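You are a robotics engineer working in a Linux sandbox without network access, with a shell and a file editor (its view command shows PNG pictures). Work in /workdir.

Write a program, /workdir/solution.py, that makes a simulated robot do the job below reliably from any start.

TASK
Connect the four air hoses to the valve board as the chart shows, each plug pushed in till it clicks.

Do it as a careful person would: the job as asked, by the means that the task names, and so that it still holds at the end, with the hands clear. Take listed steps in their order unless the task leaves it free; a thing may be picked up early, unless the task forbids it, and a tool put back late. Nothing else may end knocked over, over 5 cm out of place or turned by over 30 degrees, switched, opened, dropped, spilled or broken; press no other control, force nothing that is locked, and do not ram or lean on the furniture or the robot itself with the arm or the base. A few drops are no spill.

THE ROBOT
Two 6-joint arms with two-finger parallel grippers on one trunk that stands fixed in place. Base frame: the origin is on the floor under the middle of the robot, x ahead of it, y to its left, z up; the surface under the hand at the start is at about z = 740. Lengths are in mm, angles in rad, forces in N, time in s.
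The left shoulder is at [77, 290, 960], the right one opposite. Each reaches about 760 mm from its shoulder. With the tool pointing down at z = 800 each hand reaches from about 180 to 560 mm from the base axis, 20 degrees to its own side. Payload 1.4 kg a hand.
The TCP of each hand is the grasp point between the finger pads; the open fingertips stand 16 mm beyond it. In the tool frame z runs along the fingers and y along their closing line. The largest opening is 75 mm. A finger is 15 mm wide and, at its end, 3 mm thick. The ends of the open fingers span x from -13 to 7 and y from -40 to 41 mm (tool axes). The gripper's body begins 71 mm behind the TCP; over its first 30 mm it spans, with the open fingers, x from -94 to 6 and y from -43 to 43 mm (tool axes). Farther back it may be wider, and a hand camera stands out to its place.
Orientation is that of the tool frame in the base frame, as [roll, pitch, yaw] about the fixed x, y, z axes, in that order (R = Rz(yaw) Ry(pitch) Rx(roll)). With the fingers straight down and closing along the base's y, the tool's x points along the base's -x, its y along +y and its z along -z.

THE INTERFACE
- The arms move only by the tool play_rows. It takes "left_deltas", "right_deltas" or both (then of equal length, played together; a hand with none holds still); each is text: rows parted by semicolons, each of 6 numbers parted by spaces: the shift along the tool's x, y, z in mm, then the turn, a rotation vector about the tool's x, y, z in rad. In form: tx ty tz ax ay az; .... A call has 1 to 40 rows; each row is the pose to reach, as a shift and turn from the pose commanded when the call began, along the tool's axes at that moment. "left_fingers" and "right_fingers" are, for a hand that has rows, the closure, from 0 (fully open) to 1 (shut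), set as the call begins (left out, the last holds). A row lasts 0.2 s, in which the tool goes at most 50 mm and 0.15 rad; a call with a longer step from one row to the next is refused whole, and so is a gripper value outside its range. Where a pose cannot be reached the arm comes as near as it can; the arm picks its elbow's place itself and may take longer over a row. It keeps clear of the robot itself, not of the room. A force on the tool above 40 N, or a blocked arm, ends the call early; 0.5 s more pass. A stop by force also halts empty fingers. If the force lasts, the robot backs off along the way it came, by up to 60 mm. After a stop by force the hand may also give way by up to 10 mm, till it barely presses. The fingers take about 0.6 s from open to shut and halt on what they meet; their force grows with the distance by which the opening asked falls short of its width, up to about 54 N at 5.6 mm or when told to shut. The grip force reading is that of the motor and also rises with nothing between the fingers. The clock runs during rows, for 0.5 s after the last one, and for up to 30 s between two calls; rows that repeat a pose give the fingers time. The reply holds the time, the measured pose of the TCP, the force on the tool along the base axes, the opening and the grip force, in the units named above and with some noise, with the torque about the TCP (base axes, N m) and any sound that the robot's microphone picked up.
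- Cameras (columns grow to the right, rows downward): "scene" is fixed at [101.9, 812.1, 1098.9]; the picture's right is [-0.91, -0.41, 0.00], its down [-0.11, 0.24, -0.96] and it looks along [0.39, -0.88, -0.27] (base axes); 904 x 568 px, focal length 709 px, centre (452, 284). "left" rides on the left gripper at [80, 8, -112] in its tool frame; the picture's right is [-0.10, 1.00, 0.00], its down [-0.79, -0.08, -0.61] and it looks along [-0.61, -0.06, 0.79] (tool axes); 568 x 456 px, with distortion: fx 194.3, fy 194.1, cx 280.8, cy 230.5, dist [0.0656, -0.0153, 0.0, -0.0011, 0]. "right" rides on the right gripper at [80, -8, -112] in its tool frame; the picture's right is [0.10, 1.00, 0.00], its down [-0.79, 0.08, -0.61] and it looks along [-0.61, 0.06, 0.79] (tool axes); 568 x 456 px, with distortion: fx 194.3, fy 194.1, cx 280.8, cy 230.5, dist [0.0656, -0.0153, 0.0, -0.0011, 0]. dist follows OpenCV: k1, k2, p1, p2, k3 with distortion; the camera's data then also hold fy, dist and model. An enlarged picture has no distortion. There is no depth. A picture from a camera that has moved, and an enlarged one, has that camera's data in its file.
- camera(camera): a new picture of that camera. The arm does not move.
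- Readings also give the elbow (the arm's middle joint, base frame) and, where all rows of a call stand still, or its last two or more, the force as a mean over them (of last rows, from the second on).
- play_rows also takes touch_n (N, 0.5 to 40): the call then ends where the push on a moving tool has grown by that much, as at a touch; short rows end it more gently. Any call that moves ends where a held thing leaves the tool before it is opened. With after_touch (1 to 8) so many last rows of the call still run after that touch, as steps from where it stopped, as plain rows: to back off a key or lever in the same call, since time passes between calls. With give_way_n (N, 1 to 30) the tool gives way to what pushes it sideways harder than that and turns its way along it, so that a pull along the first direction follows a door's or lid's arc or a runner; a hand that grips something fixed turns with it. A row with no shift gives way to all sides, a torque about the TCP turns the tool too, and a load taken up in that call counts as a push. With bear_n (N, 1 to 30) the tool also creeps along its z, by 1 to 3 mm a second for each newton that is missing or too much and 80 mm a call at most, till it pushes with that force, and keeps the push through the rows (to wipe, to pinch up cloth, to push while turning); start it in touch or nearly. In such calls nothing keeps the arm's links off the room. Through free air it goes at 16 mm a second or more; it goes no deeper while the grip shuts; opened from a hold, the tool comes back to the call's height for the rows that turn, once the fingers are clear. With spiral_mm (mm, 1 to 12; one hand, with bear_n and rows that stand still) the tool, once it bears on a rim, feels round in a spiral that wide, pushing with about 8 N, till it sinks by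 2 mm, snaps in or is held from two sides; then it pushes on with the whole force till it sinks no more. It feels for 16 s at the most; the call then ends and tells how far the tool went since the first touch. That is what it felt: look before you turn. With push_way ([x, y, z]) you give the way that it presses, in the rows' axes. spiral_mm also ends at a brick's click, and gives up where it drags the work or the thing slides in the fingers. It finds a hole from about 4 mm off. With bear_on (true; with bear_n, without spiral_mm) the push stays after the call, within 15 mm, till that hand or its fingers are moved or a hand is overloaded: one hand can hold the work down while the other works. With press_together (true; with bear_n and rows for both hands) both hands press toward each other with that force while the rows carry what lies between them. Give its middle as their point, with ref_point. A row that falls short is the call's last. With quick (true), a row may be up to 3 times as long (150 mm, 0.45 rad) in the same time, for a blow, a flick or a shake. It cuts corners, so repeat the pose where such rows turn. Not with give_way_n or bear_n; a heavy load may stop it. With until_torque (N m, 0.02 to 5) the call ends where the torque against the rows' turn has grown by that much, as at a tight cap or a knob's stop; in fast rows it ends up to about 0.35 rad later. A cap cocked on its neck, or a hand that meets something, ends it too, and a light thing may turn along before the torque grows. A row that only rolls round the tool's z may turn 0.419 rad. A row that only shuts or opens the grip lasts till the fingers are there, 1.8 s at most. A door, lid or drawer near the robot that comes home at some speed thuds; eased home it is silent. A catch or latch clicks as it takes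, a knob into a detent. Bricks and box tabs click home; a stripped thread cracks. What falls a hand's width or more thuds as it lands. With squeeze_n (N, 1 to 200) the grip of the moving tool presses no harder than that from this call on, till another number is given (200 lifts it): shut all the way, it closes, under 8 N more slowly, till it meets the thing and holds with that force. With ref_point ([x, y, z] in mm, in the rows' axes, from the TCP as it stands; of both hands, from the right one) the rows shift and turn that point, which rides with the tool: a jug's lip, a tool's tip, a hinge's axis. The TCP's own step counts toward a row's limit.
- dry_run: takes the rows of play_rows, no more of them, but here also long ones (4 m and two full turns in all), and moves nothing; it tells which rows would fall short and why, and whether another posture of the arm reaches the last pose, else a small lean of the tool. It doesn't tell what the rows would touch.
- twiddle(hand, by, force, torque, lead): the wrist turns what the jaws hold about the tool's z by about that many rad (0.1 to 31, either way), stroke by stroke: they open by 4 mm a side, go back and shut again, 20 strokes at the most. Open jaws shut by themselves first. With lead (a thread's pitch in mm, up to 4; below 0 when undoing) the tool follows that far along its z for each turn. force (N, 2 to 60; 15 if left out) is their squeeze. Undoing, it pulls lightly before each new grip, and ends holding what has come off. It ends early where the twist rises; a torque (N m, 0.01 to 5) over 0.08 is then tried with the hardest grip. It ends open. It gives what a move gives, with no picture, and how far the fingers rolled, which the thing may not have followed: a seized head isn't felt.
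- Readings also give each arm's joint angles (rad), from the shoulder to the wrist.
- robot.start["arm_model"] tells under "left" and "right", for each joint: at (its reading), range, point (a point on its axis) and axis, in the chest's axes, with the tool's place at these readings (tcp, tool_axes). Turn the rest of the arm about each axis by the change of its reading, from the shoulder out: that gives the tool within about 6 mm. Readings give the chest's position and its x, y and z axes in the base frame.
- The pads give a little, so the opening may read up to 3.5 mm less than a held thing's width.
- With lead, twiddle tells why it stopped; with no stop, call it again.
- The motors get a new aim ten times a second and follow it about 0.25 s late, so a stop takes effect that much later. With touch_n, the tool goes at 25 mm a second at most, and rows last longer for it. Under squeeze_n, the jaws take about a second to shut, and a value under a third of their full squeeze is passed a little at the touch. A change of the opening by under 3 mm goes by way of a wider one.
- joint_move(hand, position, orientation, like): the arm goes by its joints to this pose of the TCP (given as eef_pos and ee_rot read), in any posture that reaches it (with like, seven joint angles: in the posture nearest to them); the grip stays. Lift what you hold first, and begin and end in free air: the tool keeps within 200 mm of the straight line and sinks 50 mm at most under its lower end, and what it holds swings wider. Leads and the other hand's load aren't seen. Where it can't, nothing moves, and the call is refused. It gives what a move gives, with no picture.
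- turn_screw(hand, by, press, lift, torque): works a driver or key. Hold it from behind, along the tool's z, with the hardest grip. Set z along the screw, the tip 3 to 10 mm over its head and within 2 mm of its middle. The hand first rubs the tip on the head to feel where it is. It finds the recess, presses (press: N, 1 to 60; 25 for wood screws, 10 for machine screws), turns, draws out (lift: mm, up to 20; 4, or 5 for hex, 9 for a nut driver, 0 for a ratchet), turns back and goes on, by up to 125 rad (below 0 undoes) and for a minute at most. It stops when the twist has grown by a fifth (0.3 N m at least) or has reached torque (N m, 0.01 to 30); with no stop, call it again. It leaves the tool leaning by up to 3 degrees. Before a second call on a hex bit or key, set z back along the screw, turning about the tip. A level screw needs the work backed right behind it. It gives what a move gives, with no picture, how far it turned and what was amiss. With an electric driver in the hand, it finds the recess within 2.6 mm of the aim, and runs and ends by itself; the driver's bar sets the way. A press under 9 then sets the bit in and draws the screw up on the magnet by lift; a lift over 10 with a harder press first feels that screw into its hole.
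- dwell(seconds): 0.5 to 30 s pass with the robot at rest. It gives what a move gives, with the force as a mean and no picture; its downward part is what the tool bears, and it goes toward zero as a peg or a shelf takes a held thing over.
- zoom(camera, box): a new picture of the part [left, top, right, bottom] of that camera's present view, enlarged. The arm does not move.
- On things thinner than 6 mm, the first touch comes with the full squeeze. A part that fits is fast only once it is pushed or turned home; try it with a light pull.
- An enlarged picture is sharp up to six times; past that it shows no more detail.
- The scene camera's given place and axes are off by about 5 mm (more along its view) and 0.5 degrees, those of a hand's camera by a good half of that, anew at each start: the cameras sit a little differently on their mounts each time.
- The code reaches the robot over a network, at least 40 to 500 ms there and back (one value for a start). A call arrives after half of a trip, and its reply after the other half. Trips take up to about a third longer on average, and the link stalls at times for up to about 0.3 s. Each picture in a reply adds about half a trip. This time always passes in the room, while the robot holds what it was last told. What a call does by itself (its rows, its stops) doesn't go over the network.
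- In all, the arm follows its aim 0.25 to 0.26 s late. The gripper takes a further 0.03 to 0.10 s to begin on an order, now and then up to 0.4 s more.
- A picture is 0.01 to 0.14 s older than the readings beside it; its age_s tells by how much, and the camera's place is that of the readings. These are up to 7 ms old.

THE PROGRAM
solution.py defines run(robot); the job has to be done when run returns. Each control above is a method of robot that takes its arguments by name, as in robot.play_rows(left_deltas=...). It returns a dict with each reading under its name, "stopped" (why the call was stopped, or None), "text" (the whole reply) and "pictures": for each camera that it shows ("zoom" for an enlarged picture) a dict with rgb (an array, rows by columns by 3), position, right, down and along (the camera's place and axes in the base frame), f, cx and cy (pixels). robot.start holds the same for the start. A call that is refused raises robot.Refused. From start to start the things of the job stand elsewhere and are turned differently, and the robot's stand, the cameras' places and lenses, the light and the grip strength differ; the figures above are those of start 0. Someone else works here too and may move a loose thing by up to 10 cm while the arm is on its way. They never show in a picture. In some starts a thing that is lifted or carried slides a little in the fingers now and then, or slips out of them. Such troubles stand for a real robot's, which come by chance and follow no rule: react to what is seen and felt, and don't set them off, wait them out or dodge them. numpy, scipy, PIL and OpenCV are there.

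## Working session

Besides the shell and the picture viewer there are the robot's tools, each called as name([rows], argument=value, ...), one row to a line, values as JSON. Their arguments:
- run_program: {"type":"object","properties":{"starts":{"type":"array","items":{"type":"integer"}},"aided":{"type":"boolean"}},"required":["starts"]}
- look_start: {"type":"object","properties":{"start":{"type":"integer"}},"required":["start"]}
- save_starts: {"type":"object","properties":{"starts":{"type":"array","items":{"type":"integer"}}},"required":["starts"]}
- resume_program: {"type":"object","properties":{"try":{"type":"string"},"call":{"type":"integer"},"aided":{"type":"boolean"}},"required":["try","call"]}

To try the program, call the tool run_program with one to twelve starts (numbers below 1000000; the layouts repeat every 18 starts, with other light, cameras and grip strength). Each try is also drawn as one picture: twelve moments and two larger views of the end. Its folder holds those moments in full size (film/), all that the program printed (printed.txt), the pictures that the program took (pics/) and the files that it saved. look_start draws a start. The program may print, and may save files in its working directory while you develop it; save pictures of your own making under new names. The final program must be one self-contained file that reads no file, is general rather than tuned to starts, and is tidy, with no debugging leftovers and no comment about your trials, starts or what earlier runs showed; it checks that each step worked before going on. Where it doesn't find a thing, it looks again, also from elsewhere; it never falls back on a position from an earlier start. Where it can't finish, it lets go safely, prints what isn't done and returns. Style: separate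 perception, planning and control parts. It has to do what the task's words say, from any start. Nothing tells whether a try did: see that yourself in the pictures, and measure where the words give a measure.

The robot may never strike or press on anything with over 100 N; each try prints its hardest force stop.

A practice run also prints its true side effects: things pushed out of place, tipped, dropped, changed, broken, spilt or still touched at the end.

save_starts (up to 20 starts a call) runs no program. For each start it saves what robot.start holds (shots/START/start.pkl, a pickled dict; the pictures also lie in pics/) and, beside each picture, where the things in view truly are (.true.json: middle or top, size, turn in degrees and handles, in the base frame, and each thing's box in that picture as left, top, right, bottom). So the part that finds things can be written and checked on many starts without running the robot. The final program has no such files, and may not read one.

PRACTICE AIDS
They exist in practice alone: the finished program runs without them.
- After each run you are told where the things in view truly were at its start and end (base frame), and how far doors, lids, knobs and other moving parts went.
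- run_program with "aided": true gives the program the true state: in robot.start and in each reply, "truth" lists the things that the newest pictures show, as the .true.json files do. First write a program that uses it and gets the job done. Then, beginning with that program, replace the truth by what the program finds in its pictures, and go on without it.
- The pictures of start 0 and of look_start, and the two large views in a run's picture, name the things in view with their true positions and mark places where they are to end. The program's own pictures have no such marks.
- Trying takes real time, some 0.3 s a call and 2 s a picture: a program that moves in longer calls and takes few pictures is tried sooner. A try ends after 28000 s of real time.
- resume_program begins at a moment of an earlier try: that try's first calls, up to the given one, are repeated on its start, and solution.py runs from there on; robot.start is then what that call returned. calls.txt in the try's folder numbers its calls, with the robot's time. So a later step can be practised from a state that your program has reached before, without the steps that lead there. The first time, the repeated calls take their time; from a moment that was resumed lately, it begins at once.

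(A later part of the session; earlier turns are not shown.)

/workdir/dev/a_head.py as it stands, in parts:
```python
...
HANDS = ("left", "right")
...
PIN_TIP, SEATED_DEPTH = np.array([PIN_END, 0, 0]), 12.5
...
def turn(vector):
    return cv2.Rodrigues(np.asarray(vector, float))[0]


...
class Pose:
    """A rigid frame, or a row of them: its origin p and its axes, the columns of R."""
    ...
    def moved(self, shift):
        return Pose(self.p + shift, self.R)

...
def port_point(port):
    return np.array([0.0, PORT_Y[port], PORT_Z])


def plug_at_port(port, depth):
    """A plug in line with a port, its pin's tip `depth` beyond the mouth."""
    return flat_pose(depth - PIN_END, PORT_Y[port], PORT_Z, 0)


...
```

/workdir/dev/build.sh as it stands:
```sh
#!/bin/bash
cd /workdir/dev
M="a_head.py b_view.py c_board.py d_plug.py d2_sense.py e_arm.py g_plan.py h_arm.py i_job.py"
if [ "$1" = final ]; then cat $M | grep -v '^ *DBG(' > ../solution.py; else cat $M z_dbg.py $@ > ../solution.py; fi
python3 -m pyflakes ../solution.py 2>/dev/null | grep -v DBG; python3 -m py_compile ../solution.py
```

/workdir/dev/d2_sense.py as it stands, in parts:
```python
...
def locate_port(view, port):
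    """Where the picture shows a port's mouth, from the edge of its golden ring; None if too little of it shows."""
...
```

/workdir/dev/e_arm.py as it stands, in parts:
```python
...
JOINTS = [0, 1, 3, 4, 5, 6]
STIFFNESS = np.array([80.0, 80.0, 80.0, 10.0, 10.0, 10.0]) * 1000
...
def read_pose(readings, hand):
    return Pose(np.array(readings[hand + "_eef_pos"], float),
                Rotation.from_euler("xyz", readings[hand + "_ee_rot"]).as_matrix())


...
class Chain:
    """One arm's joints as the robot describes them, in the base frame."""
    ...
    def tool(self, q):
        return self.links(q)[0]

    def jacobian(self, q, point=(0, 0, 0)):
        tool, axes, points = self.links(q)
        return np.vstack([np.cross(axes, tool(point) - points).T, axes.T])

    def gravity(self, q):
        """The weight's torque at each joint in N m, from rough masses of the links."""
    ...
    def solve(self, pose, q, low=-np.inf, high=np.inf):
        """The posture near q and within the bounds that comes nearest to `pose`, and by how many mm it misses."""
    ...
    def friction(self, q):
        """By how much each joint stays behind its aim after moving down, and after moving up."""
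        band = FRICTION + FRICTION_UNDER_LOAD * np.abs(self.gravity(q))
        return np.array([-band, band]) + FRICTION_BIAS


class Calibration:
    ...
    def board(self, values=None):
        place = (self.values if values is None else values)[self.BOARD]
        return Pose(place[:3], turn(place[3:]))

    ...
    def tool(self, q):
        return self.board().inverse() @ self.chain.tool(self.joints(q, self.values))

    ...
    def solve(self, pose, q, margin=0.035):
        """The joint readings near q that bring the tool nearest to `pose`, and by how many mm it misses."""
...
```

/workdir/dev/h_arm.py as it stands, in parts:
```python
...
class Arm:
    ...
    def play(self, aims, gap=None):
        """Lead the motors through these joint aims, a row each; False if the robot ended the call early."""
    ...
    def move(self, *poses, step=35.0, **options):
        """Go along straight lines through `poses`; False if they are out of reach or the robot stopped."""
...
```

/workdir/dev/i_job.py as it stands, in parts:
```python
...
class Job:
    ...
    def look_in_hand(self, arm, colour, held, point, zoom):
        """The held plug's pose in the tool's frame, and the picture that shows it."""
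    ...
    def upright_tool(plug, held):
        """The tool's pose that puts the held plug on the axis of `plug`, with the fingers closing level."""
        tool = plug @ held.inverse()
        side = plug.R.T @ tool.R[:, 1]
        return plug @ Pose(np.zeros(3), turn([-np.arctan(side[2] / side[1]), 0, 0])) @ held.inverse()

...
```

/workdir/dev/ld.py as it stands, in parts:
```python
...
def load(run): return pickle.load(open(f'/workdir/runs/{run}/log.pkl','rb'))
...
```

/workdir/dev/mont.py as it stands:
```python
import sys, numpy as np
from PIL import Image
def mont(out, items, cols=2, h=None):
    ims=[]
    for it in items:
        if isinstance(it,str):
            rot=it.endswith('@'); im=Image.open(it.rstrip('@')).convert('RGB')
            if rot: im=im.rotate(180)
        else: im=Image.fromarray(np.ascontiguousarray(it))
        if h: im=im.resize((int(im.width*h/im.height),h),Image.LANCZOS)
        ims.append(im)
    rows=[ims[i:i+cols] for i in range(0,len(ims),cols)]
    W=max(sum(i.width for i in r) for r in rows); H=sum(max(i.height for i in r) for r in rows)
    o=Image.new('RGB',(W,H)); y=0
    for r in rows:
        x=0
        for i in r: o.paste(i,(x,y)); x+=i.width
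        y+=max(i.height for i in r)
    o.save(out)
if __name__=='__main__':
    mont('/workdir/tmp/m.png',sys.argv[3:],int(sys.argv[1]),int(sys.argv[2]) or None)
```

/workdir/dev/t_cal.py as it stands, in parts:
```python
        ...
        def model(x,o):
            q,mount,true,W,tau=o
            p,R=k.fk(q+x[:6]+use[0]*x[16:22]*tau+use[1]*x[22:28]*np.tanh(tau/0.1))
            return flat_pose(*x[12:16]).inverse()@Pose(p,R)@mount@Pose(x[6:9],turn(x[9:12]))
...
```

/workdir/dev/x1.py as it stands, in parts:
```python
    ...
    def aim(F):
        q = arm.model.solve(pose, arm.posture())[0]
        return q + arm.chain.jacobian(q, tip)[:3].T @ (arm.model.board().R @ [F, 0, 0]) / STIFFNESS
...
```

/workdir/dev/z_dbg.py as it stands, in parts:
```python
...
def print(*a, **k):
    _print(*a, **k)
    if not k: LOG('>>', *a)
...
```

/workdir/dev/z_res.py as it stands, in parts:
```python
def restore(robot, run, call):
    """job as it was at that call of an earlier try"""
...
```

```bash
cd /workdir/dev; cat >> ld.py <<'E'
def joint_log(L):
    """(call, hand, q before, aim before, aim, q after, rows, stopped)"""
    st=L[0][2]; ch={h:Chain(st,h) for h in HANDS}; aim={h:None for h in HANDS}; last=st; out=[]
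    for i,(n,kw,r) in enumerate(L):
        if n=='joint_move': aim[kw['hand']]=Pose(np.array(kw['position']),Rotation.from_euler('xyz',kw['orientation']).as_matrix())
        if n=='play_rows':
            h=[x for x in kw if 'deltas' in x][0].split('_')[0]
            rows=np.array([[float(v) for v in row.split()] for row in kw[h+'_deltas'].split(';')])
            a0=aim[h]; aim[h]=aim[h]@Pose(rows[-1,:3],turn(rows[-1,3:]))
            q0=ch[h].solve(read_pose(last,h),np.array(last[h+'_joint angles'])[JOINTS])[0]; q1=ch[h].solve(read_pose(r,h),np.array(r[h+'_joint angles'])[JOINTS])[0]
            out.append((i,h,q0,ch[h].solve(a0,q0)[0],ch[h].solve(aim[h],q1)[0],q1,len(rows),r['stopped']))
            if r['stopped']: aim[h]=read_pose(r,h)
        if 'left_eef_pos' in r: last=r
    return ch,out
E
cat > /workdir/tmp/a.py <<'E'
exec(open('/workdir/dev/ld.py').read())
np.set_printoptions(precision=1,suppress=True,linewidth=220,formatter={'float':lambda v:'%6.1f'%v})
L=load('012_start18'); ch,J=joint_log(L)
for i,h,q0,a0,a1,q1,n,s in J:
    if 441<=i<=500 or 1076<=i<=1083: print(i,n,'moved',(q1-q0)*1e3,'daim',(a1-a0)*1e3,'lag',(a1-q1)*1e3, 'q',((q1*1e3)%1000)[:3])
print(ch['left'].friction(q1)*1e3)
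E
python3 /workdir/tmp/a.py
```

```text
441 7 moved [ -48.8  163.2  -76.5 -109.4  -30.7  -43.2] daim [ -50.5  215.7 -118.5 -104.5  -25.9  -45.2] lag [ -10.6   15.8   -1.6  -30.5  -13.3  -26.0] q [ 513.6  399.8  197.4]
443 4 moved [ -15.4   18.0  -32.8   16.6  -13.4  -13.7] daim [ -16.4   18.4  -31.1   48.1  -12.0  -16.0] lag [ -11.7   16.2    0.2    1.0  -11.9  -28.3] q [ 498.2  417.9  164.6]
444 4 moved [  -0.6    2.4    2.5   -0.6   -0.6   -3.9] daim [  -1.6    0.3   35.9  -35.2   -0.2   -3.2] lag [ -12.6   14.0   33.6  -33.6  -11.5  -27.6] q [ 497.6  420.3  167.1]
445 4 moved [  -0.1   -1.9    2.0   -1.9    1.1   -1.4] daim [  -0.0  -19.0    0.0   -0.0    0.3   -2.2] lag [ -12.5   -3.1   31.6  -31.7  -12.3  -28.4] q [ 497.5  418.4  169.1]
446 4 moved [  -0.7    1.1    4.2   -3.3   -0.5   -1.5] daim [  -0.0    9.7   -0.0    0.0   -0.3    0.0] lag [ -11.8    5.5   27.4  -28.4  -12.1  -26.9] q [ 496.8  419.5  173.3]
447 4 moved [  -0.5   -0.9    1.0   -0.5   -0.9   -1.3] daim [   0.0   -6.9    1.8   -1.4    0.0   -0.0] lag [ -11.2   -0.5   28.1  -29.3  -11.2  -25.5] q [ 496.3  418.5  174.3]
448 4 moved [  -0.0    1.2   -0.2   -1.0    0.1   -4.9] daim [   0.0    7.1   -0.0    0.0    4.5    0.0] lag [ -11.2    5.4   28.2  -28.3   -6.8  -20.7] q [ 496.2  419.7  174.2]
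449 4 moved [  -0.3   -0.4   -0.6    1.4    1.0    1.5] daim [   0.0  -10.4   -0.0    0.0    2.3    4.1] lag [ -10.9   -4.6   28.9  -29.7   -5.4  -18.0] q [ 495.9  419.3  173.5]
450 4 moved [  -0.1   -0.7    1.4   -1.5   -1.9   -0.3] daim [  -0.0   -4.8   -0.0    0.0   -6.9   -4.1] lag [ -10.8   -8.6   27.5  -28.3  -10.4  -21.8] q [ 495.9  418.6  174.9]
451 5 moved [  -4.1    9.9  -13.6    2.6   -7.6   -5.9] daim [  -4.7   33.3  -47.6    4.0   -2.5   -4.2] lag [ -11.4   14.8   -6.5  -26.9   -5.3  -20.0] q [ 491.7  428.5  161.4]
452 6 moved [  -1.2    4.7   -8.8   13.2    0.2   -3.1] daim [  -4.0    7.7  -12.0   14.8   24.0   -3.5] lag [ -14.2   17.7   -9.7  -25.3   18.5  -20.4] q [ 490.5  433.2  152.5]
453 7 moved [  -0.6   11.7  -14.7   16.1    1.8   -2.4] daim [  -3.9    7.7  -12.1   -7.7   -2.0   -3.5] lag [ -17.5   13.7   -7.1  -49.1   14.7  -21.5] q [ 489.9  444.8  137.8]
454 1 moved [  -1.5   -2.2   -0.2   -2.3    2.2   -0.9] daim [  -2.9  -24.6  -10.6  -76.0   15.2   21.0] lag [ -18.9   -8.7  -17.5 -122.7   27.7    0.4] q [ 488.4  442.7  137.7]
455 5 moved [  14.2  -49.4   68.2  -27.1   13.0   33.5] daim [  38.6  -65.6  115.4   55.9   -2.5   35.0] lag [   5.5  -24.9   29.7  -39.7   12.2    1.9] q [ 502.6  393.2  205.8]
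457 4 moved [  -7.6   19.7  -46.6   23.7  -11.7   -8.5] daim [ -18.9   67.9  -85.7   75.7  -32.0  -31.4] lag [  -5.8   23.3   -9.3   12.3   -8.1  -21.0] q [ 495.0  413.0  159.2]
458 4 moved [   6.1    4.7   -0.9   17.6    6.7    1.5] daim [  11.5    2.0   34.7    0.7   25.4   -0.0] lag [  -0.4   20.6   26.3   -4.7   10.7  -22.5] q [ 501.1  417.6  158.3]
459 4 moved [  -5.0    2.0    2.5   -5.2   -1.5   -2.5] daim [ -11.2    0.8    1.0  -36.1  -24.6   -0.0] lag [  -6.6   19.4   24.7  -35.5  -12.4  -20.1] q [ 496.1  419.6  160.8]
460 4 moved [   2.3    2.0   -0.5   -1.2    0.5    3.5] daim [   1.3    0.0   -0.0    0.0   -0.0   12.4] lag [  -7.6   17.4   25.2  -34.4  -12.9  -11.2] q [ 498.4  421.6  160.2]
461 4 moved [  -3.3    0.4    0.2   -1.4   -1.8   -2.9] daim [  -1.3  -11.6   -0.0    0.0   -0.0  -12.4] lag [  -5.5    5.5   25.1  -32.9  -11.1  -20.7] q [ 495.0  422.0  160.4]
462 4 moved [   5.7   -1.6   -0.1   -0.0    1.1   -0.1] daim [  10.0  -17.1    0.0   -0.0   -0.0    3.8] lag [  -1.2  -10.0   25.2  -32.9  -12.2  -16.8] q [ 500.7  420.4  160.3]
463 4 moved [  -5.7    0.5   -0.6    1.2   -2.8    1.4] daim [  -9.7    7.6    0.0   -0.0    0.0    5.3] lag [  -5.2   -2.9   25.8  -34.1   -9.4  -12.9] q [ 495.0  420.8  159.7]
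464 4 moved [   4.5   -0.6    1.6   -1.9    0.4   -1.6] daim [   8.5    0.5   -0.0    0.0   18.4   -9.1] lag [  -1.1   -1.9   24.3  -32.2    8.6  -20.4] q [ 499.5  420.2  161.2]
465 6 moved [  -4.9   14.6  -20.5   -1.1   -3.0   -2.7] daim [ -13.0   29.7  -48.9    3.9  -20.8   -4.2] lag [  -9.2   13.2   -4.2  -27.1   -9.2  -21.9] q [ 494.5  434.8  140.7]
466 5 moved [  -0.7    7.0   -7.6    8.9   -4.2   -3.9] daim [  -4.0    7.7  -12.0   34.6   -2.0   -3.6] lag [ -12.5   13.9   -8.6   -1.4   -7.0  -21.6] q [ 493.9  441.8  133.1]
467 7 moved [  -1.6    9.1   -9.7    9.2    1.8   -4.5] daim [  -3.9    7.7  -12.1  -27.6   21.8   -3.5] lag [ -14.8   12.5  -11.0  -38.2   13.1  -20.6] q [ 492.3  450.9  123.4]
468 1 moved [  -1.9   -2.7   -0.1   -1.5    3.1    0.5] daim [  -3.9  -27.4  -11.1  -75.0   17.4   21.2] lag [ -16.9  -12.2  -22.0 -111.7   27.4    0.0] q [ 490.4  448.2  123.3]
469 6 moved [  12.7  -40.4   66.2  -32.8   13.4   33.0] daim [  35.9  -64.9  117.4   55.1   -5.1   32.2] lag [   6.3  -36.7   29.2  -23.8    8.9   -0.8] q [ 503.1  407.9  189.5]
471 4 moved [  -8.1   16.4  -49.6   29.4  -20.1  -21.9] daim [ -20.6   65.1  -77.4   61.1  -34.4  -41.8] lag [  -6.2   12.0    1.4    7.9   -5.3  -20.7] q [ 495.0  424.2  139.9]
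472 4 moved [   0.7   -4.2    1.9    5.6    4.6    1.5] daim [  -0.0  -49.1   35.5    0.4   22.7    3.0] lag [  -6.9  -32.8   35.0    2.7   12.8  -19.2] q [ 495.7  420.0  141.7]
473 4 moved [  -1.3   -0.1    1.4   -0.4    4.6   -1.6] daim [   0.0   -0.5   -0.0  -32.2    0.2   -3.0] lag [  -5.6  -33.2   33.6  -29.2    8.4  -20.6] q [ 494.4  419.9  143.2]
474 4 moved [   3.6   -1.2    0.1    1.3   -4.7   -0.3] daim [   7.7    0.0   -0.0    0.0  -21.6    4.0] lag [  -1.5  -32.0   33.5  -30.5   -8.5  -16.3] q [ 498.0  418.7  143.2]
475 4 moved [  -2.6    1.4   -0.3   -1.6    3.9    1.8] daim [  -7.7   -0.0    0.0   -0.0   12.5    8.3] lag [  -6.6  -33.4   33.8  -28.9    0.0   -9.7] q [ 495.3  420.1  143.0]
476 4 moved [  -0.1   -0.6    1.8   -4.2   -1.6   -1.7] daim [  -0.0   -0.0    0.0   -0.0  -12.3  -12.3] lag [  -6.5  -32.8   32.1  -24.7  -10.6  -20.3] q [ 495.3  419.5  144.7]
477 4 moved [   1.7    0.2    2.0    2.9    1.2    2.9] daim [   0.0   -0.0    0.0   10.1    0.0    8.2] lag [  -8.2  -33.0   30.1  -17.5  -11.8  -15.0] q [ 497.0  419.7  146.7]
478 4 moved [  -2.1   -0.9    1.2   -1.7   -3.0   -2.1] daim [  -0.0   -0.0   -0.0  -10.0   -0.0   -8.2] lag [  -6.1  -32.1   28.9  -25.8   -8.8  -21.1] q [ 494.9  418.8  147.9]
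479 5 moved [  -0.3    8.5  -13.5    4.9   -0.1   -0.2] daim [  -4.7   57.1  -46.3   34.9   -2.3   -4.2] lag [ -10.6   16.5   -4.0    4.2  -11.0  -25.1] q [ 494.6  427.3  134.4]
480 5 moved [  -2.9    8.3  -11.0   10.3   -5.6   -7.5] daim [  -4.0    7.8  -12.0    3.5   -2.0   -3.6] lag [ -11.7   16.0   -5.0   -2.6   -7.4  -21.2] q [ 491.8  435.6  123.5]
481 6 moved [  -0.8    5.9   -5.7    4.4   -2.2   -1.8] daim [  -3.9    7.8  -12.1  -27.5   -2.0   -3.5] lag [ -14.7   17.9  -11.5  -34.5   -7.1  -22.9] q [ 490.9  441.5  117.8]
482 1 moved [  -2.1   -0.9   -2.0   -0.2    3.4   -0.9] daim [  -3.9  -25.8  -14.2  -76.3   40.0   21.1] lag [ -16.6   -7.1  -23.7 -110.6   29.5   -0.8] q [ 488.8  440.6  115.8]
483 5 moved [  13.7  -42.8   61.0  -20.9   10.7   25.6] daim [  37.0  -67.9  118.0   56.5   -7.4   29.3] lag [   6.7  -32.2   33.2  -33.2   11.4    2.9] q [ 502.6  397.8  176.9]
485 4 moved [  -5.4   27.8  -20.8  -15.4   -0.6   -7.6] daim [ -19.1   77.3  -58.7  -11.2  -22.2  -37.2] lag [  -7.0   17.3   -4.7  -29.0  -10.2  -26.8] q [ 497.2  425.6  156.0]
486 4 moved [   0.2    1.5    0.4   -0.3   -1.5   -5.7] daim [  -0.2    0.1   32.4    0.0   -0.0   -1.5] lag [  -7.4   15.9   27.4  -28.7   -8.7  -22.5] q [ 497.4  427.1  156.4]
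487 5 moved [  -1.6   11.4  -20.1    8.8    0.2    0.4] daim [  -4.7    8.9  -45.9   20.6   -2.4   -4.3] lag [ -10.5   13.4    1.5  -16.8  -11.3  -27.1] q [ 495.8  438.5  136.3]
488 5 moved [  -1.1    7.4   -5.8    2.2   -4.1   -4.6] daim [  -4.0    7.7  -12.0  -13.1   -2.0   -3.6] lag [ -13.4   13.7   -4.7  -32.1   -9.2  -26.1] q [ 494.7  445.9  130.5]
489 6 moved [  -3.6    3.0   -2.2    1.4   -7.5   -4.9] daim [  -3.9    7.7  -12.1    3.6   -2.0   -3.5] lag [ -13.7   18.5  -14.7  -29.9   -3.7  -24.7] q [ 491.0  448.8  128.4]
490 1 moved [  -1.6   -1.5   -2.1    1.3    2.7   -1.1] daim [  -3.7  -26.1  -14.7  -75.2   39.8   22.7] lag [ -15.8   -6.2  -27.3 -106.5   33.4   -1.0] q [ 489.5  447.4  126.3]
491 6 moved [  19.5  -35.8   59.4  -24.9   18.7   28.2] daim [  38.1  -67.5  118.0   55.0   -7.1   28.1] lag [   2.8  -38.0   31.3  -26.5    7.7   -1.0] q [ 509.0  411.6  185.7]
493 4 moved [  -8.8   13.9  -29.4    4.4   -3.8  -17.5] daim [ -24.4   63.5  -60.0   36.2  -25.8  -43.2] lag [ -12.9   11.6    0.7    5.3  -14.3  -26.7] q [ 500.2  425.5  156.3]
494 4 moved [  -3.3   -4.0   -0.4    4.2   -5.4   -2.7] daim [  -1.6  -50.1   32.0   -7.5   -1.3   -1.1] lag [ -11.2  -34.5   33.2   -6.4  -10.2  -25.1] q [ 496.9  421.5  155.8]
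495 4 moved [  -1.3   -1.2    2.6   -4.1   -0.8   -1.8] daim [  -0.8   -0.3   -0.0  -24.2    2.8   -0.0] lag [ -10.7  -33.6   30.6  -26.4   -6.6  -23.3] q [ 495.6  420.4  158.5]
496 4 moved [  -0.4   -0.2    0.2   -0.2    2.2   -2.7] daim [  -0.0   -0.0    0.0   -0.0   15.0    2.1] lag [ -10.3  -33.4   30.4  -26.2    6.2  -18.5] q [ 495.2  420.2  158.6]
497 4 moved [   0.2    0.5    0.9   -2.0   -1.4    9.4] daim [   0.0    2.3   -0.0    0.0  -17.4   26.0] lag [ -10.5  -31.7   29.5  -24.2   -9.7   -1.9] q [ 495.4  420.7  159.5]
498 4 moved [  -0.5   -0.1   -1.0    3.2   -0.4   -5.3] daim [   0.0   -2.3    0.0   24.6    3.9  -28.1] lag [ -10.0  -33.8   30.5   -2.8   -5.4  -24.7] q [ 494.9  420.6  158.5]
499 4 moved [   0.8   -1.4    1.0   -0.5    3.1    0.3] daim [   0.0    0.0   -0.0  -23.0   10.5   -0.0] lag [ -10.8  -32.4   29.5  -25.4    2.1  -25.1] q [ 495.6  419.2  159.5]
500 4 moved [  -0.5    1.2   -0.2    0.3   -2.2   -1.6] daim [  -0.0   17.2    0.0   -1.6  -14.8   -0.0] lag [ -10.3  -16.4   29.7  -27.2  -10.5  -23.5] q [ 495.1  420.4  159.3]
1076 4 moved [  -2.1   15.5   14.1  -26.1   -2.1    1.9] daim [  -4.3   14.3   19.9  -32.2  -14.9    0.5] lag [  12.0    3.7   60.1  -29.6   -6.3    8.3] q [ 849.0  746.9  658.8]
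1077 4 moved [   0.1   -2.0    5.0  -11.5    2.1   -0.7] daim [  -0.0  -48.8    0.9   -4.9   14.7  -15.9] lag [  11.9  -43.2   56.0  -23.0    6.3   -6.9] q [ 849.1  744.8  663.8]
1078 4 moved [   0.0   -0.0   -0.6   -0.5   -2.0    1.0] daim [  -0.0    0.0   -0.0   -2.0  -14.8   -5.1] lag [  11.9  -43.1   56.6  -24.5   -6.4  -12.9] q [ 849.1  744.8  663.2]
1079 4 moved [  -0.0   -0.0    0.2   -0.5    2.1   -3.4] daim [   0.0   -0.0    0.0   -0.0   14.8   -5.9] lag [  11.9  -43.1   56.5  -24.0    6.3  -15.4] q [ 849.1  744.8  663.3]
1080 4 moved [  -0.3   -2.1    3.1   -3.8   -2.1    3.8] daim [   0.0    0.0   -0.0    0.0  -15.9   26.8] lag [  12.3  -41.0   53.3  -20.3   -7.6    7.7] q [ 848.7  742.7  666.5]
1081 4 moved [   0.1    0.6   -1.0    0.3    2.0   -1.6] daim [   0.0   -0.0    0.0   -0.8   15.1  -25.5] lag [  12.2  -41.6   54.3  -21.4    5.5  -16.3] q [ 848.8  743.3  665.5]
1082 4 moved [   1.1    0.2   -0.5   -1.5   -2.0   -0.2] daim [   0.0   -0.0    0.0   -0.0  -15.4   -0.8] lag [  11.1  -41.8   54.8  -20.0   -7.9  -16.9] q [ 849.9  743.5  665.0]
1083 10 moved [  -0.0   11.8    1.1  -12.9    3.1   -5.7] daim [   0.7   93.4   11.5  -58.7   13.8   13.9] lag [  11.9   39.8   65.2  -65.8    2.7    2.6] q [ 849.9  755.3  666.2]
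[[  -8.3  -19.3  -19.5  -14.0  -12.0  -11.5]
 [   7.3   14.3   12.5   14.0   12.0   11.5]]
```

```bash
cd /workdir/dev; cat > /workdir/tmp/a.py <<'E'
exec(open('/workdir/dev/ld.py').read())
np.set_printoptions(precision=1,suppress=True,linewidth=220,formatter={'float':lambda v:'%6.1f'%v})
L=load('012_start18'); ch,J=joint_log(L)
for i,h,q0,a0,a1,q1,n,s in J:
    if i<=117: print(i,h[0],'%2d'%n,'moved',np.clip((q1-q0)*1e3,-99,99),'lag',(a1-q1)*1e3, 'q-read',(q1-np.array(L[i][2][h+'_joint angles'])[JOINTS])*1e3,'g',ch[h].gravity(q1)[1:4])
E
python3 /workdir/tmp/a.py
```

```text
2 l 11 moved [ -99.0  -99.0   99.0  -78.0   18.1  -99.0] lag [  -4.3   14.2  -18.7  -17.0    2.3  -16.1] q-read [  -0.2   -0.8    0.9    0.5   -0.5   -0.2] g [   5.2    5.2    0.1]
4 r 11 moved [ -99.0  -99.0   99.0  -79.9   19.6  -99.0] lag [   8.2    1.3   -0.9  -22.8    5.0    1.4] q-read [   0.7   -1.2    0.2    0.4   -0.2   -0.2] g [   5.3    5.2    0.1]
5 l 14 moved [  99.0   99.0  -99.0  -99.0   99.0   99.0] lag [   1.9   18.3  -19.7  -12.7   16.0    7.6] q-read [  -1.1   -0.9    0.6   -0.7   -3.0   -2.0] g [   7.5    5.7    0.6]
7 l  7 moved [  66.0  -61.7   99.0  -99.0   99.0  -70.0] lag [   8.9  -22.1    7.4  -16.0   20.1  -11.7] q-read [  -0.1    0.4   -1.0    2.2    0.5    2.0] g [   7.1    5.8    1.0]
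9 l  8 moved [ -99.0  -99.0   99.0  -99.0  -99.0  -99.0] lag [  -8.0  -21.7   21.2   18.0  -12.6  -15.3] q-read [  -0.3   -1.1    0.5    0.5    0.4    0.1] g [   3.7    5.9    1.2]
11 l 12 moved [  99.0   99.0  -99.0   99.0   99.0   99.0] lag [   4.8   37.4  -50.6   41.7   19.1   20.6] q-read [   1.1   -0.6    2.9   -2.2   -0.4   -1.5] g [  11.8    5.4    0.3]
13 l 10 moved [ -99.0  -99.0   99.0  -99.0  -99.0  -99.0] lag [  -4.9  -28.1   18.1  -21.7  -18.3  -15.9] q-read [   0.8   -1.0    0.4    1.1    0.8    0.1] g [   7.2    5.4    1.0]
15 l  9 moved [  99.0   99.0  -99.0   99.0   99.0   99.0] lag [   1.4   27.4  -18.3    6.2   14.6    5.3] q-read [   0.5   -0.8    0.6    1.5    0.5    1.6] g [  10.9    5.7    0.9]
17 l 10 moved [  92.7   99.0  -99.0   99.0   99.0   99.0] lag [   7.2   31.8  -31.8   22.9  -13.3   16.7] q-read [   1.2   -2.5    4.1   -0.6    0.3    1.0] g [  11.4    5.1    0.0]
19 l 12 moved [ -99.0  -99.0   99.0    8.1  -99.0  -99.0] lag [  -4.4  -17.9  -17.8   13.7   -9.3  -10.4] q-read [  -0.0   -1.1    1.1    0.5    1.0    0.6] g [   7.4    5.3    0.2]
21 l 13 moved [  48.7  -93.8   99.0  -99.0  -99.0  -99.0] lag [  -6.9   14.8    9.7  -14.1  -11.5  -14.9] q-read [   0.7   -0.9    0.2   -0.9    0.0    1.6] g [   6.9    5.5    1.1]
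23 l 13 moved [  99.0  -96.4  -99.0   99.0   99.0   99.0] lag [   3.7   21.9  -28.5   30.8   15.3   17.6] q-read [  -0.3   -1.3   -0.9    0.9   -0.7   -0.2] g [   6.7    6.2    1.1]
27 l 14 moved [ -99.0  -93.3   99.0   99.0  -99.0  -99.0] lag [  -9.6   11.4   -7.3    4.1    8.7  -21.6] q-read [  -1.1   -1.6    0.5   -0.0    0.6    0.3] g [   5.0    5.3    0.2]
28 r 14 moved [  99.0   99.0  -99.0  -99.0   99.0   99.0] lag [   2.4   16.6  -24.8   -9.5   14.6   12.3] q-read [  -0.2    0.4   -1.0    1.1    0.4   -0.2] g [   7.5    5.7    0.6]
30 r  6 moved [  41.2  -52.6   99.0  -99.0   99.0  -99.0] lag [   4.5  -23.9   13.0   -9.2   18.7  -11.4] q-read [  -1.0   -0.2    0.8   -0.2    0.0   -1.4] g [   7.2    5.8    0.9]
32 r  8 moved [ -99.0  -99.0   99.0  -99.0  -99.0  -99.0] lag [  -9.7   -4.6   12.0   12.7  -18.3  -20.1] q-read [   1.3   -2.1    0.3    0.2    1.6    0.8] g [   3.9    5.8    1.1]
34 r 12 moved [  99.0   99.0  -99.0   99.0   99.0   99.0] lag [  -1.3   29.1  -18.2    5.3   16.4   10.1] q-read [   0.4    0.4   -1.9    2.4   -0.3    0.3] g [  11.9    5.3    0.2]
36 r 10 moved [ -99.0  -99.0   99.0  -99.0  -99.0  -99.0] lag [   2.7  -33.2   26.3  -17.9   -8.9   -7.7] q-read [  -0.0   -1.2   -0.4    1.0   -0.3   -1.3] g [   7.5    5.3    1.0]
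38 r  9 moved [  99.0   99.0  -99.0   99.0   99.0   99.0] lag [   3.1   21.5  -14.6    8.7   18.0   14.3] q-read [   0.0    0.7   -1.2    1.5    0.1    0.8] g [  11.0    5.7    0.8]
40 r 10 moved [  93.8   99.0  -99.0   99.0   99.0   99.0] lag [   6.8   21.7  -14.7    9.6  -12.4   18.1] q-read [   1.8   -0.5    2.0   -0.3    1.2    0.3] g [  11.5    5.0   -0.1]
42 r 12 moved [ -99.0  -99.0   99.0   11.1  -99.0  -99.0] lag [  -4.4  -24.6  -13.1    9.5  -14.9  -14.1] q-read [   0.4   -0.4    0.8    1.8    0.8   -0.6] g [   7.7    5.2    0.1]
44 r 13 moved [  42.3  -99.0   99.0  -99.0  -99.0  -99.0] lag [  -4.5   20.7    6.8  -13.9  -16.0  -12.2] q-read [   0.7    0.5    0.5   -0.2   -0.7   -0.2] g [   7.1    5.4    1.0]
46 r 15 moved [ -99.0  -99.0  -99.0   99.0   99.0    2.9] lag [  -2.3   18.2  -26.6   11.4   14.1  -10.6] q-read [   1.6   -0.2   -2.1    1.6    0.1    0.7] g [   5.3    5.1    0.1]
47 l 10 moved [  99.0   98.6  -86.5  -19.4  -21.3   99.0] lag [   0.1    8.8  -17.2   -6.7   -4.3    8.7] q-read [   0.1   -2.2    0.8    0.5   -0.0    0.3] g [   5.9    5.3    0.2]
48 r 10 moved [  99.0   99.0  -99.0   41.1  -16.8   99.0] lag [   3.1   20.9  -27.2   15.4   -5.8   17.1] q-read [   1.0   -1.4    1.3    0.5    1.3   -0.2] g [   8.5    5.1    0.1]
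53 l 10 moved [ -99.0  -99.0   99.0    0.5   21.5  -99.0] lag [  -2.2   11.2  -21.5   -9.4    8.8  -11.2] q-read [  -1.5   -1.4   -0.3   -0.1   -0.5    0.8] g [   5.0    5.3    0.2]
54 r 19 moved [  99.0   99.0  -99.0  -99.0  -99.0  -99.0] lag [   5.3   28.6    7.8  -15.0  -15.7  -11.9] q-read [  -0.4   -0.8    3.0   -0.7    0.7    0.3] g [  13.7    6.1    1.1]
56 r  6 moved [  -4.0   83.2   17.4  -99.0   -3.8   -6.0] lag [  -6.3   22.9   17.1  -20.2  -16.0  -12.4] q-read [   0.6   -0.6   -0.6    1.0    0.9   -0.6] g [  13.9    6.0    1.1]
58 r  4 moved [  -5.6   17.9   -7.9  -19.3   -2.7   -2.7] lag [  -7.1   28.6  -19.9  -14.7  -15.4  -11.7] q-read [   0.0   -0.7    1.5   -1.3   -0.9   -0.3] g [  13.9    6.0    1.1]
59 r  9 moved [  -3.3   32.6   -0.1  -35.2   -2.9   -3.2] lag [  -7.4   41.5  -28.5  -15.4  -14.5  -11.8] q-read [   0.7   -3.0    5.4   -2.5    0.2    0.5] g [  14.0    6.0    1.1]
60 r  6 moved [  -1.3   11.4  -20.5    5.6   -4.6   -1.0] lag [  -6.0   30.1   -8.0  -20.9   -9.9  -10.8] q-read [   1.4    0.4   -1.1    3.1    0.6   -0.5] g [  14.0    6.0    1.1]
61 r 10 moved [  13.6  -99.0  -21.0   99.0   13.3   11.6] lag [   8.0  -41.1  -10.8    7.1   10.9   12.3] q-read [   1.0    0.4   -0.1    1.2    1.9    0.2] g [  13.7    6.1    1.1]
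62 r 24 moved [ -99.0  -99.0   99.0  -99.0   99.0   99.0] lag [  -9.3  -23.6    6.5   18.7   15.9   10.7] q-read [  -0.2   -0.4    0.9   -0.6   -1.3   -0.8] g [   8.3    5.0    0.9]
63 r  7 moved [ -57.2   99.0  -90.6  -77.4  -28.7  -49.0] lag [  -4.8   18.4  -21.5  -14.1   -7.1  -12.8] q-read [   0.5   -0.9    1.3   -3.0    0.0    1.2] g [   9.3    4.8    0.9]
65 r  4 moved [ -18.2   18.9  -52.2   53.7  -22.0   -5.9] lag [  -7.2   20.3  -23.6   22.1  -12.9  -14.4] q-read [  -0.6    1.1    1.1    0.8   -1.0    2.3] g [   9.5    4.9    0.9]
66 r  5 moved [  -3.8    8.2  -12.7    4.9   -2.8   -8.1] lag [  -8.3   20.7  -26.1   23.6  -12.4  -11.6] q-read [  -0.4    0.3    0.4    0.7    0.2   -0.9] g [   9.5    4.9    0.9]
67 r  5 moved [  -5.1    7.1  -10.4    3.9   -2.8   -3.4] lag [  -7.4   21.0  -28.1   23.5  -11.5  -12.2] q-read [  -0.6   -1.6    1.0    2.6    0.3    0.8] g [   9.6    4.9    0.9]
68 r  6 moved [  -1.4    5.5   -7.7    4.4   -2.1   -3.9] lag [ -10.3   22.9  -32.9   23.1  -11.3  -12.2] q-read [   0.1    0.9   -1.7   -0.0    0.2   -1.2] g [   9.6    4.9    0.9]
69 r  2 moved [  -1.6   -1.7   -2.0    1.9    3.0    2.4] lag [ -15.1   -4.5  -30.4  -94.3   41.6   -2.1] q-read [   0.5   -0.7   -0.7   -0.1   -0.8    1.2] g [   9.6    4.9    0.9]
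70 r  5 moved [  27.2  -38.1   65.7  -19.9   11.9   21.2] lag [   4.3  -27.7   10.9  -11.7   12.4   12.4] q-read [   0.7   -0.8   -1.0    1.0   -1.0   -0.6] g [   9.3    4.8    0.9]
72 r  4 moved [ -12.9   20.1  -43.1   15.9  -13.4  -14.9] lag [  -5.4   19.8  -19.0   15.3   -7.2  -10.9] q-read [   0.8    0.2   -0.1   -0.2   -0.4   -1.5] g [   9.5    4.9    0.9]
73 r  5 moved [  -5.4    6.6   -5.3    1.7    3.6   -6.2] lag [  -4.5   21.8  -27.5   17.8   13.3   -9.0] q-read [   2.4   -0.2   -0.4    1.5    1.2    1.3] g [   9.5    4.9    0.9]
74 r  6 moved [  -0.4    9.3  -17.1    6.1   -0.6   -2.5] lag [  -8.4   19.8  -22.8   15.5  -13.0  -10.5] q-read [   2.0    0.1   -0.5    0.6    0.6    0.8] g [   9.6    4.9    0.9]
75 r  6 moved [  -2.3    8.0  -12.5   10.4   -4.0   -4.6] lag [ -10.3   19.3  -22.9    9.1  -11.0   -9.8] q-read [   0.7   -0.9    1.0   -2.0    0.7   -0.8] g [   9.7    5.0    0.9]
76 r  2 moved [  -1.8   -0.5   -1.7   -1.9    2.9    3.3] lag [ -15.7   -9.2  -20.9 -104.0   40.8   -1.1] q-read [   0.9    0.6   -0.7    0.1   -0.4    0.5] g [   9.7    5.0    0.9]
77 r  5 moved [  22.1  -37.2   63.7  -18.7    1.5   22.7] lag [   8.4  -33.7   21.6  -22.2   21.4   12.2] q-read [   0.0   -1.6    1.0    0.4    0.1    1.2] g [   9.3    4.9    0.9]
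79 r  4 moved [  -7.1   10.9  -27.1    5.2    2.4  -12.6] lag [  -9.7   20.0  -20.5   16.5   13.1  -11.5] q-read [   1.9   -0.7    1.9    0.6    2.5    0.6] g [   9.5    4.9    0.9]
80 r  4 moved [  -1.7    3.9   -5.3    6.5   -1.4   -0.0] lag [  -8.7   15.1  -15.3   10.1    9.7   -3.8] q-read [   0.1    1.2   -0.4    2.1    1.1    0.6] g [   9.5    4.9    0.9]
81 r  4 moved [  -1.3   -3.6    3.4   -6.0   -0.4   -0.4] lag [  -7.3  -29.3   16.8  -15.9   14.8    4.3] q-read [   0.8   -0.4    1.0   -0.9    0.7    0.3] g [   9.5    4.9    0.9]
82 r  5 moved [  -4.5   10.8  -11.8    6.0    0.4   -0.7] lag [  -7.9   17.5  -20.0   12.9    0.2  -15.0] q-read [   1.3   -0.6   -1.8    3.1    1.2    1.6] g [   9.6    4.9    0.9]
83 r  6 moved [  -1.1    7.2  -14.8    4.6   -0.9   -4.4] lag [ -11.0   17.8  -17.5   12.2  -13.9  -14.6] q-read [   0.2   -0.4   -0.6    0.7    1.3    0.2] g [   9.6    5.0    0.9]
84 r  6 moved [  -1.6    5.9   -8.6    8.6   -1.9   -3.1] lag [ -13.6   19.4  -21.4    7.5  -14.0  -15.4] q-read [   2.6    0.4   -1.2    1.3    1.4    1.1] g [   9.7    5.0    0.9]
85 r  2 moved [  -3.8    0.2   -2.8    0.0   -2.5    0.2] lag [ -16.3   -9.8  -19.5 -106.2   43.3   -3.8] q-read [  -0.2    0.7   -2.0    2.3    0.9    1.3] g [   9.7    5.0    0.9]
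86 r  5 moved [  27.8  -41.4   75.5  -32.2   11.9   21.7] lag [   2.8  -32.0   13.7  -12.7   13.6   10.7] q-read [   1.5   -0.7    0.5    0.0    0.8    0.0] g [   9.3    4.9    0.9]
88 r  4 moved [ -21.4   21.5  -22.4    0.0  -14.8  -17.0] lag [  -3.0   22.0  -28.6   17.7   -4.9  -10.9] q-read [   1.1   -2.3    2.1   -2.0   -0.1   -1.0] g [   9.5    4.9    0.9]
89 r  4 moved [   5.9    4.7  -13.0    5.2    2.7    0.7] lag [   4.5   17.8  -18.0   12.5   17.3    3.0] q-read [  -0.1   -0.6    2.1   -1.8    0.7   -0.2] g [   9.5    4.9    0.9]
90 r  4 moved [  -5.5   -1.6    4.2   -2.1    0.7    1.4] lag [  -2.2  -21.9   14.3  -15.1   16.6    5.4] q-read [  -0.6   -0.2   -0.7    1.1   -0.6    1.2] g [   9.5    4.9    0.9]
91 r  4 moved [   5.9   -0.8    0.2   -1.0    1.4    0.3] lag [   3.8  -30.2    2.5  -12.9   15.3  -12.2] q-read [   0.3   -0.0    0.5    0.1    0.7    1.5] g [   9.5    4.9    0.9]
92 r  4 moved [  -3.9   -0.9    1.4   -2.4    1.0   -2.1] lag [  -3.2  -29.3  -13.9    5.2   14.3  -11.0] q-read [   1.4   -0.9    1.9   -2.3    1.7    0.4] g [   9.5    4.9    0.9]
93 r  4 moved [   3.3    1.1   -9.3    8.4   -1.7   -0.6] lag [   3.9  -22.1  -13.7    9.1   16.0   -0.7] q-read [  -0.2    0.2   -0.4   -0.9    0.0   -1.2] g [   9.5    4.9    0.9]
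94 r  4 moved [  -3.1   -1.5    4.2   -6.3    2.0    2.3] lag [  -2.8  -28.9   17.5  -13.8   14.0   10.4] q-read [   0.7   -1.3    0.9   -1.2    2.0    1.1] g [   9.5    4.9    0.9]
95 r  4 moved [   3.4    0.7    3.8    2.8   -1.5   -2.6] lag [   3.4  -15.1   14.4    3.7   15.5   -3.9] q-read [   0.1   -0.6   -0.4    1.6    0.5   -0.5] g [   9.5    4.9    0.9]
96 r  6 moved [  -4.7   13.4  -21.7   10.1    1.3   -2.6] lag [  -6.0   15.2  -12.6    5.7    9.0  -12.2] q-read [   0.4    0.8   -1.0    4.7    1.8    2.9] g [   9.6    4.9    0.9]
97 r  5 moved [  -3.5    7.2   -7.8   -7.7   -6.3   -2.9] lag [  -6.8   15.4  -17.2  -10.3   -7.1  -13.3] q-read [   0.9    1.0   -0.8    2.0   -0.4    1.0] g [   9.7    4.9    0.9]
98 r  5 moved [  -2.5    3.0   -2.9    6.1    0.9   -3.7] lag [  -8.5   19.9  -26.8   15.1    3.9  -13.5] q-read [   0.4   -1.0    1.3   -2.9    0.4   -0.7] g [   9.7    4.9    0.9]
99 r  2 moved [  -1.2    0.3   -4.0    0.8    3.1    1.6] lag [ -17.1   -9.4  -23.9  -97.7   40.1   -3.5] q-read [   0.2   -0.7   -0.7    1.9   -0.4    0.9] g [   9.7    4.9    0.9]
100 r  5 moved [  19.4  -38.8   67.2  -21.9    1.7   20.0] lag [   8.1  -34.7   17.3  -13.7   20.5   12.4] q-read [   0.6    0.6   -1.5    1.9    1.3    1.9] g [   9.3    4.8    0.9]
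102 r  4 moved [  -6.0   15.8  -29.4    4.6   -0.3  -11.1] lag [  -4.5   15.7  -22.6   20.4   16.0  -13.7] q-read [  -0.4    0.4   -0.8    1.6   -1.1   -0.1] g [   9.5    4.9    0.9]
103 r  4 moved [   0.4   -6.6    1.5    1.8    2.5   -1.4] lag [  -4.9  -28.7  -25.0   20.6   13.4  -12.9] q-read [   2.0   -0.2    0.7    0.3    1.5    1.4] g [   9.5    4.9    0.9]
104 r  5 moved [  -2.0    3.9   -6.7    2.9   -3.7   -5.1] lag [  -8.0   25.9  -32.5   22.0   -8.5  -12.5] q-read [   0.0   -0.3    0.9   -0.8   -0.3    0.4] g [   9.5    4.9    0.9]
105 r  6 moved [  -2.4   10.4  -16.4    5.7   -0.2   -2.1] lag [  -9.8   22.9  -28.5   20.1  -10.2  -14.3] q-read [   1.6    0.1    0.6   -0.0    1.5    1.2] g [   9.6    4.9    0.9]
106 r  6 moved [  -3.4    6.2  -10.9    6.0   -1.6   -4.2] lag [ -10.7   24.1  -30.0   18.1  -10.5  -14.1] q-read [  -0.8   -0.7    1.6   -1.1    1.8    1.1] g [   9.7    5.0    0.9]
107 r  2 moved [  -2.0   -0.5   -3.7    2.3    0.6    2.0] lag [ -18.5   -3.1  -26.4  -97.9   42.2   -4.1] q-read [   1.2   -1.3    0.9    1.2   -1.6    1.0] g [   9.7    5.0    0.9]
108 r  5 moved [  26.1  -36.2   64.6  -15.7   10.0   26.7] lag [   1.1  -31.8   17.7  -19.8   14.3    5.5] q-read [   1.3    0.6    1.5   -0.5   -0.6    1.7] g [   9.3    4.9    0.9]
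110 r  4 moved [ -16.5   12.6  -24.3   -6.5   -1.3  -18.4] lag [ -11.2   21.6  -19.5  -10.6  -16.0  -16.3] q-read [  -0.2   -0.8    1.2   -2.0    2.1    0.3] g [   9.5    4.9    0.9]
111 r  4 moved [  -2.5    4.2   -2.6   15.4   -3.1   -3.2] lag [ -10.4   18.0  -12.6    4.6  -12.8  -14.2] q-read [   1.3    0.4    0.6    1.4   -1.0    1.2] g [   9.5    4.9    0.9]
112 r  4 moved [  -2.1   -0.5    0.3   -0.5   -5.4   -0.4] lag [  -8.3   -2.8   18.9  -24.2   -8.1  -14.0] q-read [   1.1   -0.1   -1.1    0.9    0.6    0.7] g [   9.5    4.9    0.9]
113 r  4 moved [  -0.9   -1.6    4.1   -6.5    1.4   -3.6] lag [  -7.3  -15.4   14.8  -17.7   14.7  -10.4] q-read [   0.2   -0.7    1.0   -0.6   -2.0    0.1] g [   9.4    4.9    0.9]
114 r  6 moved [  -5.1    8.5  -17.1    0.8    0.7    1.1] lag [  -7.3   19.8  -18.3    2.4   -6.4  -15.4] q-read [   2.1   -0.2   -0.1   -0.8    0.7    1.2] g [   9.5    4.9    0.9]
115 r  5 moved [  -1.3    7.4   -8.4    2.3   -1.6   -4.1] lag [ -10.2   19.8  -22.2   14.1  -12.3  -15.2] q-read [   0.8    0.2    0.4   -0.5   -1.0   -0.9] g [   9.6    4.9    0.9]
116 r  6 moved [  -2.6    6.6  -10.6    9.4   -0.5   -3.2] lag [ -11.8   20.7  -24.1    8.7  -13.8  -15.9] q-read [   1.2   -0.2    1.9   -2.1    0.6   -1.1] g [   9.6    4.9    0.9]
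117 r  2 moved [  -5.6   -0.1   -8.3    3.9    4.4    1.7] lag [ -14.2   -7.3  -16.1 -106.7   34.8   -5.1] q-read [   0.6   -0.3    0.5    0.8   -0.1    0.6] g [   9.7    5.0    0.9]
```

```bash
cd /workdir/dev; cat > x2.py <<'E'
def true_plug(job, arm):
    r = job.link.readings; p = np.array(r[arm.hand + '_eef_pos'])
    return min((o for o in r['truth'] if 'plug' in o['name']), key=lambda o: np.linalg.norm(o['centre'] - p))['centre']
def trials(job, arm, port, colour, variants, n):
    held = job.held; rng = np.random.default_rng(0)
    def tool_at(depth, dy=0, dz=0): return job.upright_tool(plug_at_port(port, depth).moved(shift + [0, dy, dz]), held)
    shift = np.zeros(3)
    arm.move(tool_at(-25), step=12.); arm.move(tool_at(-10), step=6.)
    held, view = job.look_in_hand(arm, colour, held, arm.tool(held([20, 0, 3])), 5.0)
    base = locate_port(view, port) - port_point(port); tip = held(PIN_TIP); print('base', base)
    for k in range(n):
        off = rng.uniform(-3, 3, 2)
        for F, sway, heights in variants:
            shift = base + [0, *off]
            arm.move(tool_at(-20), step=12.); arm.move(tool_at(-10), tool_at(-2), step=4.)
            t0 = true_plug(job, arm)
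            q = arm.posture(); postures = [arm.model.solve(tool_at(2, 0, dz), q)[0] for dz in heights]
            lag = arm.chain.friction(q); lead = np.clip(arm.aim - q, *lag); aims = []
            push = arm.chain.jacobian(q, tip)[:3].T @ (arm.model.board().R @ [1, 0, 0]) / STIFFNESS
            for i, (change, posture) in enumerate(zip(np.diff([q, *postures], axis=0), postures)):
                lead = np.clip(lead + 14 * change, *lag)
                aims.append(posture + lead + push * F * min(1, (i + 1) / 2) + np.eye(6)[4] * sway * [0, 1, 0, -1][i % 4])
            arm.play(aims)
            t1 = true_plug(job, arm); m1 = arm.tool(tip) - port_point(port)
            q = arm.model.solve(job.upright_tool(plug_at_port(port, 9).moved(m1 * [0, 1, 1]), held), q)[0]
            arm.play([q + push * f for f in (8, 13, 13, 13, 8, 4, 4)])
            t2 = true_plug(job, arm); m2 = arm.tool(tip) - port_point(port)
            print(off, F, sway, len(heights), 'start', t0, 'swept', t1, m1, 'pulse', t2, m2)
            if t2[0] > 455:
                q = arm.posture(); arm.play([q + push * f for f in (-2, -6, -8)])
    held2, view = job.look_in_hand(arm, colour, held, arm.tool(held([20, 0, 3])), 5.0); print(held.p, held2.p)
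def body(robot):
    job = restore(robot, '012_start18', 63); job.held = pickle.load(open('/workdir/runs/012_start18/notes.pkl', 'rb'))[1]; job.held = Pose(job.held[3], job.held[4])
    Z = np.interp(np.arange(29), [0, 2, 8, 22, 28], [0, 0, 4, -4, 0])
    trials(job, job.arms[1], 5, 'green', [(3, 0.06, Z), (5, 0.08, Z)], 6)
E
./build.sh z_res.py x2.py
```

```text
(no output)
```

resume_program(try="012_start18", call=63, aided=true)

```text
start 18: the program ran to its end; ended at 315 s after 61 calls; force stops 0; side effects: ah green hose a is still touched; picture: runs/016_start18/film.png
truly, at the start (base frame, mm): blue air hose middle [399.0, -84.0, 743.0]; blue hose plug middle [392.0, 97.0, 747.0], turned 84.0 degrees; blue hose plug middle [406.0, -264.0, 747.0], turned 81.0 degrees; red air hose middle [318.0, -56.0, 743.0]; red hose plug middle [302.0, 124.0, 747.0], turned 97.0 degrees; red hose plug middle [335.0, -235.0, 747.0], turned 78.0 degrees; yellow air hose middle [353.0, 144.0, 743.0]; yellow hose plug middle [356.0, 325.0, 747.0], turned 79.0 degrees; yellow hose plug middle [350.0, -36.0, 747.0], turned 78.0 degrees; green air hose middle [425.0, 19.0, 743.0]; green hose plug middle [439.0, 199.0, 747.0], turned 71.0 degrees; green hose plug middle [410.0, -161.0, 747.0], turned 83.0 degrees; blue handle middle [311.0, -345.0, 757.0], turned 84.0 degrees; yellow handle middle [347.0, -345.0, 757.0], turned 84.0 degrees; black handle middle [383.0, -345.0, 757.0], turned 84.0 degrees; handle board middle [383.0, -345.0, 745.0], turned -90.0 degrees
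truly, at the end (base frame, mm): blue air hose middle [398.0, -84.0, 743.0]; blue hose plug middle [392.0, 97.0, 747.0], turned 97.0 degrees; blue hose plug middle [406.0, -264.0, 747.0], turned 87.0 degrees; red air hose middle [318.0, -56.0, 743.0]; red hose plug middle [302.0, 124.0, 747.0], turned 101.0 degrees; red hose plug middle [335.0, -235.0, 747.0], turned 76.0 degrees; yellow air hose middle [353.0, 144.0, 743.0]; yellow hose plug middle [356.0, 325.0, 747.0], turned 79.0 degrees; yellow hose plug middle [350.0, -36.0, 747.0], turned 78.0 degrees; green air hose middle [351.0, -141.0, 762.0]; green hose plug middle [454.0, -75.0, 784.0], turned 104.0 degrees; green hose plug middle [437.0, -231.0, 748.0], turned -22.0 degrees; green handle middle [455.0, -345.0, 757.0], turned 84.0 degrees; red handle middle [419.0, -345.0, 757.0], turned 84.0 degrees; black handle middle [383.0, -345.0, 757.0], turned 84.0 degrees; handle board middle [383.0, -345.0, 745.0], turned -90.0 degrees
truly, parts that move: air supply valve turns from 0 (shut) to 90 (open) degrees: 90 at the start, 90 to 90 on the way, 90 at the end; pressure knob turns from 0 (shut) to 180 (open) degrees: 90 at the start, 90 to 90 on the way, 90 at the end
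base [ 0.  -1.1  0.4]
[ 0.8 -1.4] 3 0.06 29 start [448.0, -76.0, 784.0] swept [458.0, -75.0, 786.0] [ 7.5 -0.9  2.7] pulse [461.0, -75.0, 786.0] [11.  -1.3  2.1]
[ 0.8 -1.4] 5 0.08 29 start [448.0, -77.0, 784.0] swept [460.0, -75.0, 786.0] [10.4 -1.   2.8] pulse [461.0, -75.0, 786.0] [10.9 -1.3  2.3]
[-2.8 -2.9] 3 0.06 29 start [448.0, -79.0, 782.0] swept [453.0, -77.0, 781.0] [ 3.7 -2.3 -3.3] pulse [453.0, -77.0, 781.0] [ 3.8 -2.4 -3.6]
[-2.8 -2.9] 5 0.08 29 start [448.0, -79.0, 782.0] swept [454.0, -76.0, 783.0] [ 4.4 -2.4 -1.4] pulse [454.0, -76.0, 783.0] [ 3.9 -2.5 -2. ]
[1.9 2.5] 3 0.06 29 start [448.0, -74.0, 788.0] swept [457.0, -75.0, 787.0] [ 6.7 -0.6  3. ] pulse [461.0, -75.0, 787.0] [10.7 -1.   2.5]
[1.9 2.5] 5 0.08 29 start [448.0, -74.0, 788.0] swept [458.0, -75.0, 787.0] [ 8.2 -0.9  3.4] pulse [461.0, -75.0, 787.0] [10.6 -1.2  2.5]
[0.6 1.4] 3 0.06 29 start [449.0, -76.0, 786.0] swept [457.0, -75.0, 787.0] [ 6.8 -0.8  3. ] pulse [461.0, -75.0, 787.0] [11.  -1.2  2.5]
[0.6 1.4] 5 0.08 29 start [448.0, -76.0, 786.0] swept [458.0, -75.0, 787.0] [ 8.4 -0.8  3.3] pulse [461.0, -75.0, 787.0] [10.8 -1.1  2.7]
[0.3 2.6] 3 0.06 29 start [448.0, -77.0, 788.0] swept [457.0, -75.0, 787.0] [ 7.2 -1.1  3.2] pulse [461.0, -75.0, 787.0] [10.9 -1.   2.7]
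[0.3 2.6] 5 0.08 29 start [449.0, -76.0, 787.0] swept [458.0, -75.0, 787.0] [ 8.2 -0.9  3.7] pulse [460.0, -75.0, 787.0] [10.5 -1.   2.9]
[ 1.9 -3. ] 3 0.06 29 start [448.0, -75.0, 781.0] swept [453.0, -74.0, 781.0] [ 3.7 -0.1 -2.6] pulse [453.0, -74.0, 781.0] [ 4.  -0.4 -3.2]
[ 1.9 -3. ] 5 0.08 29 start [448.0, -75.0, 781.0] swept [454.0, -75.0, 784.0] [ 4.4 -1.3  0.2] pulse [454.0, -75.0, 784.0] [ 4.  -1.4 -0.3]
[ 1.9  0.7 13.6] [ 2.1  0.6 13.4]
```

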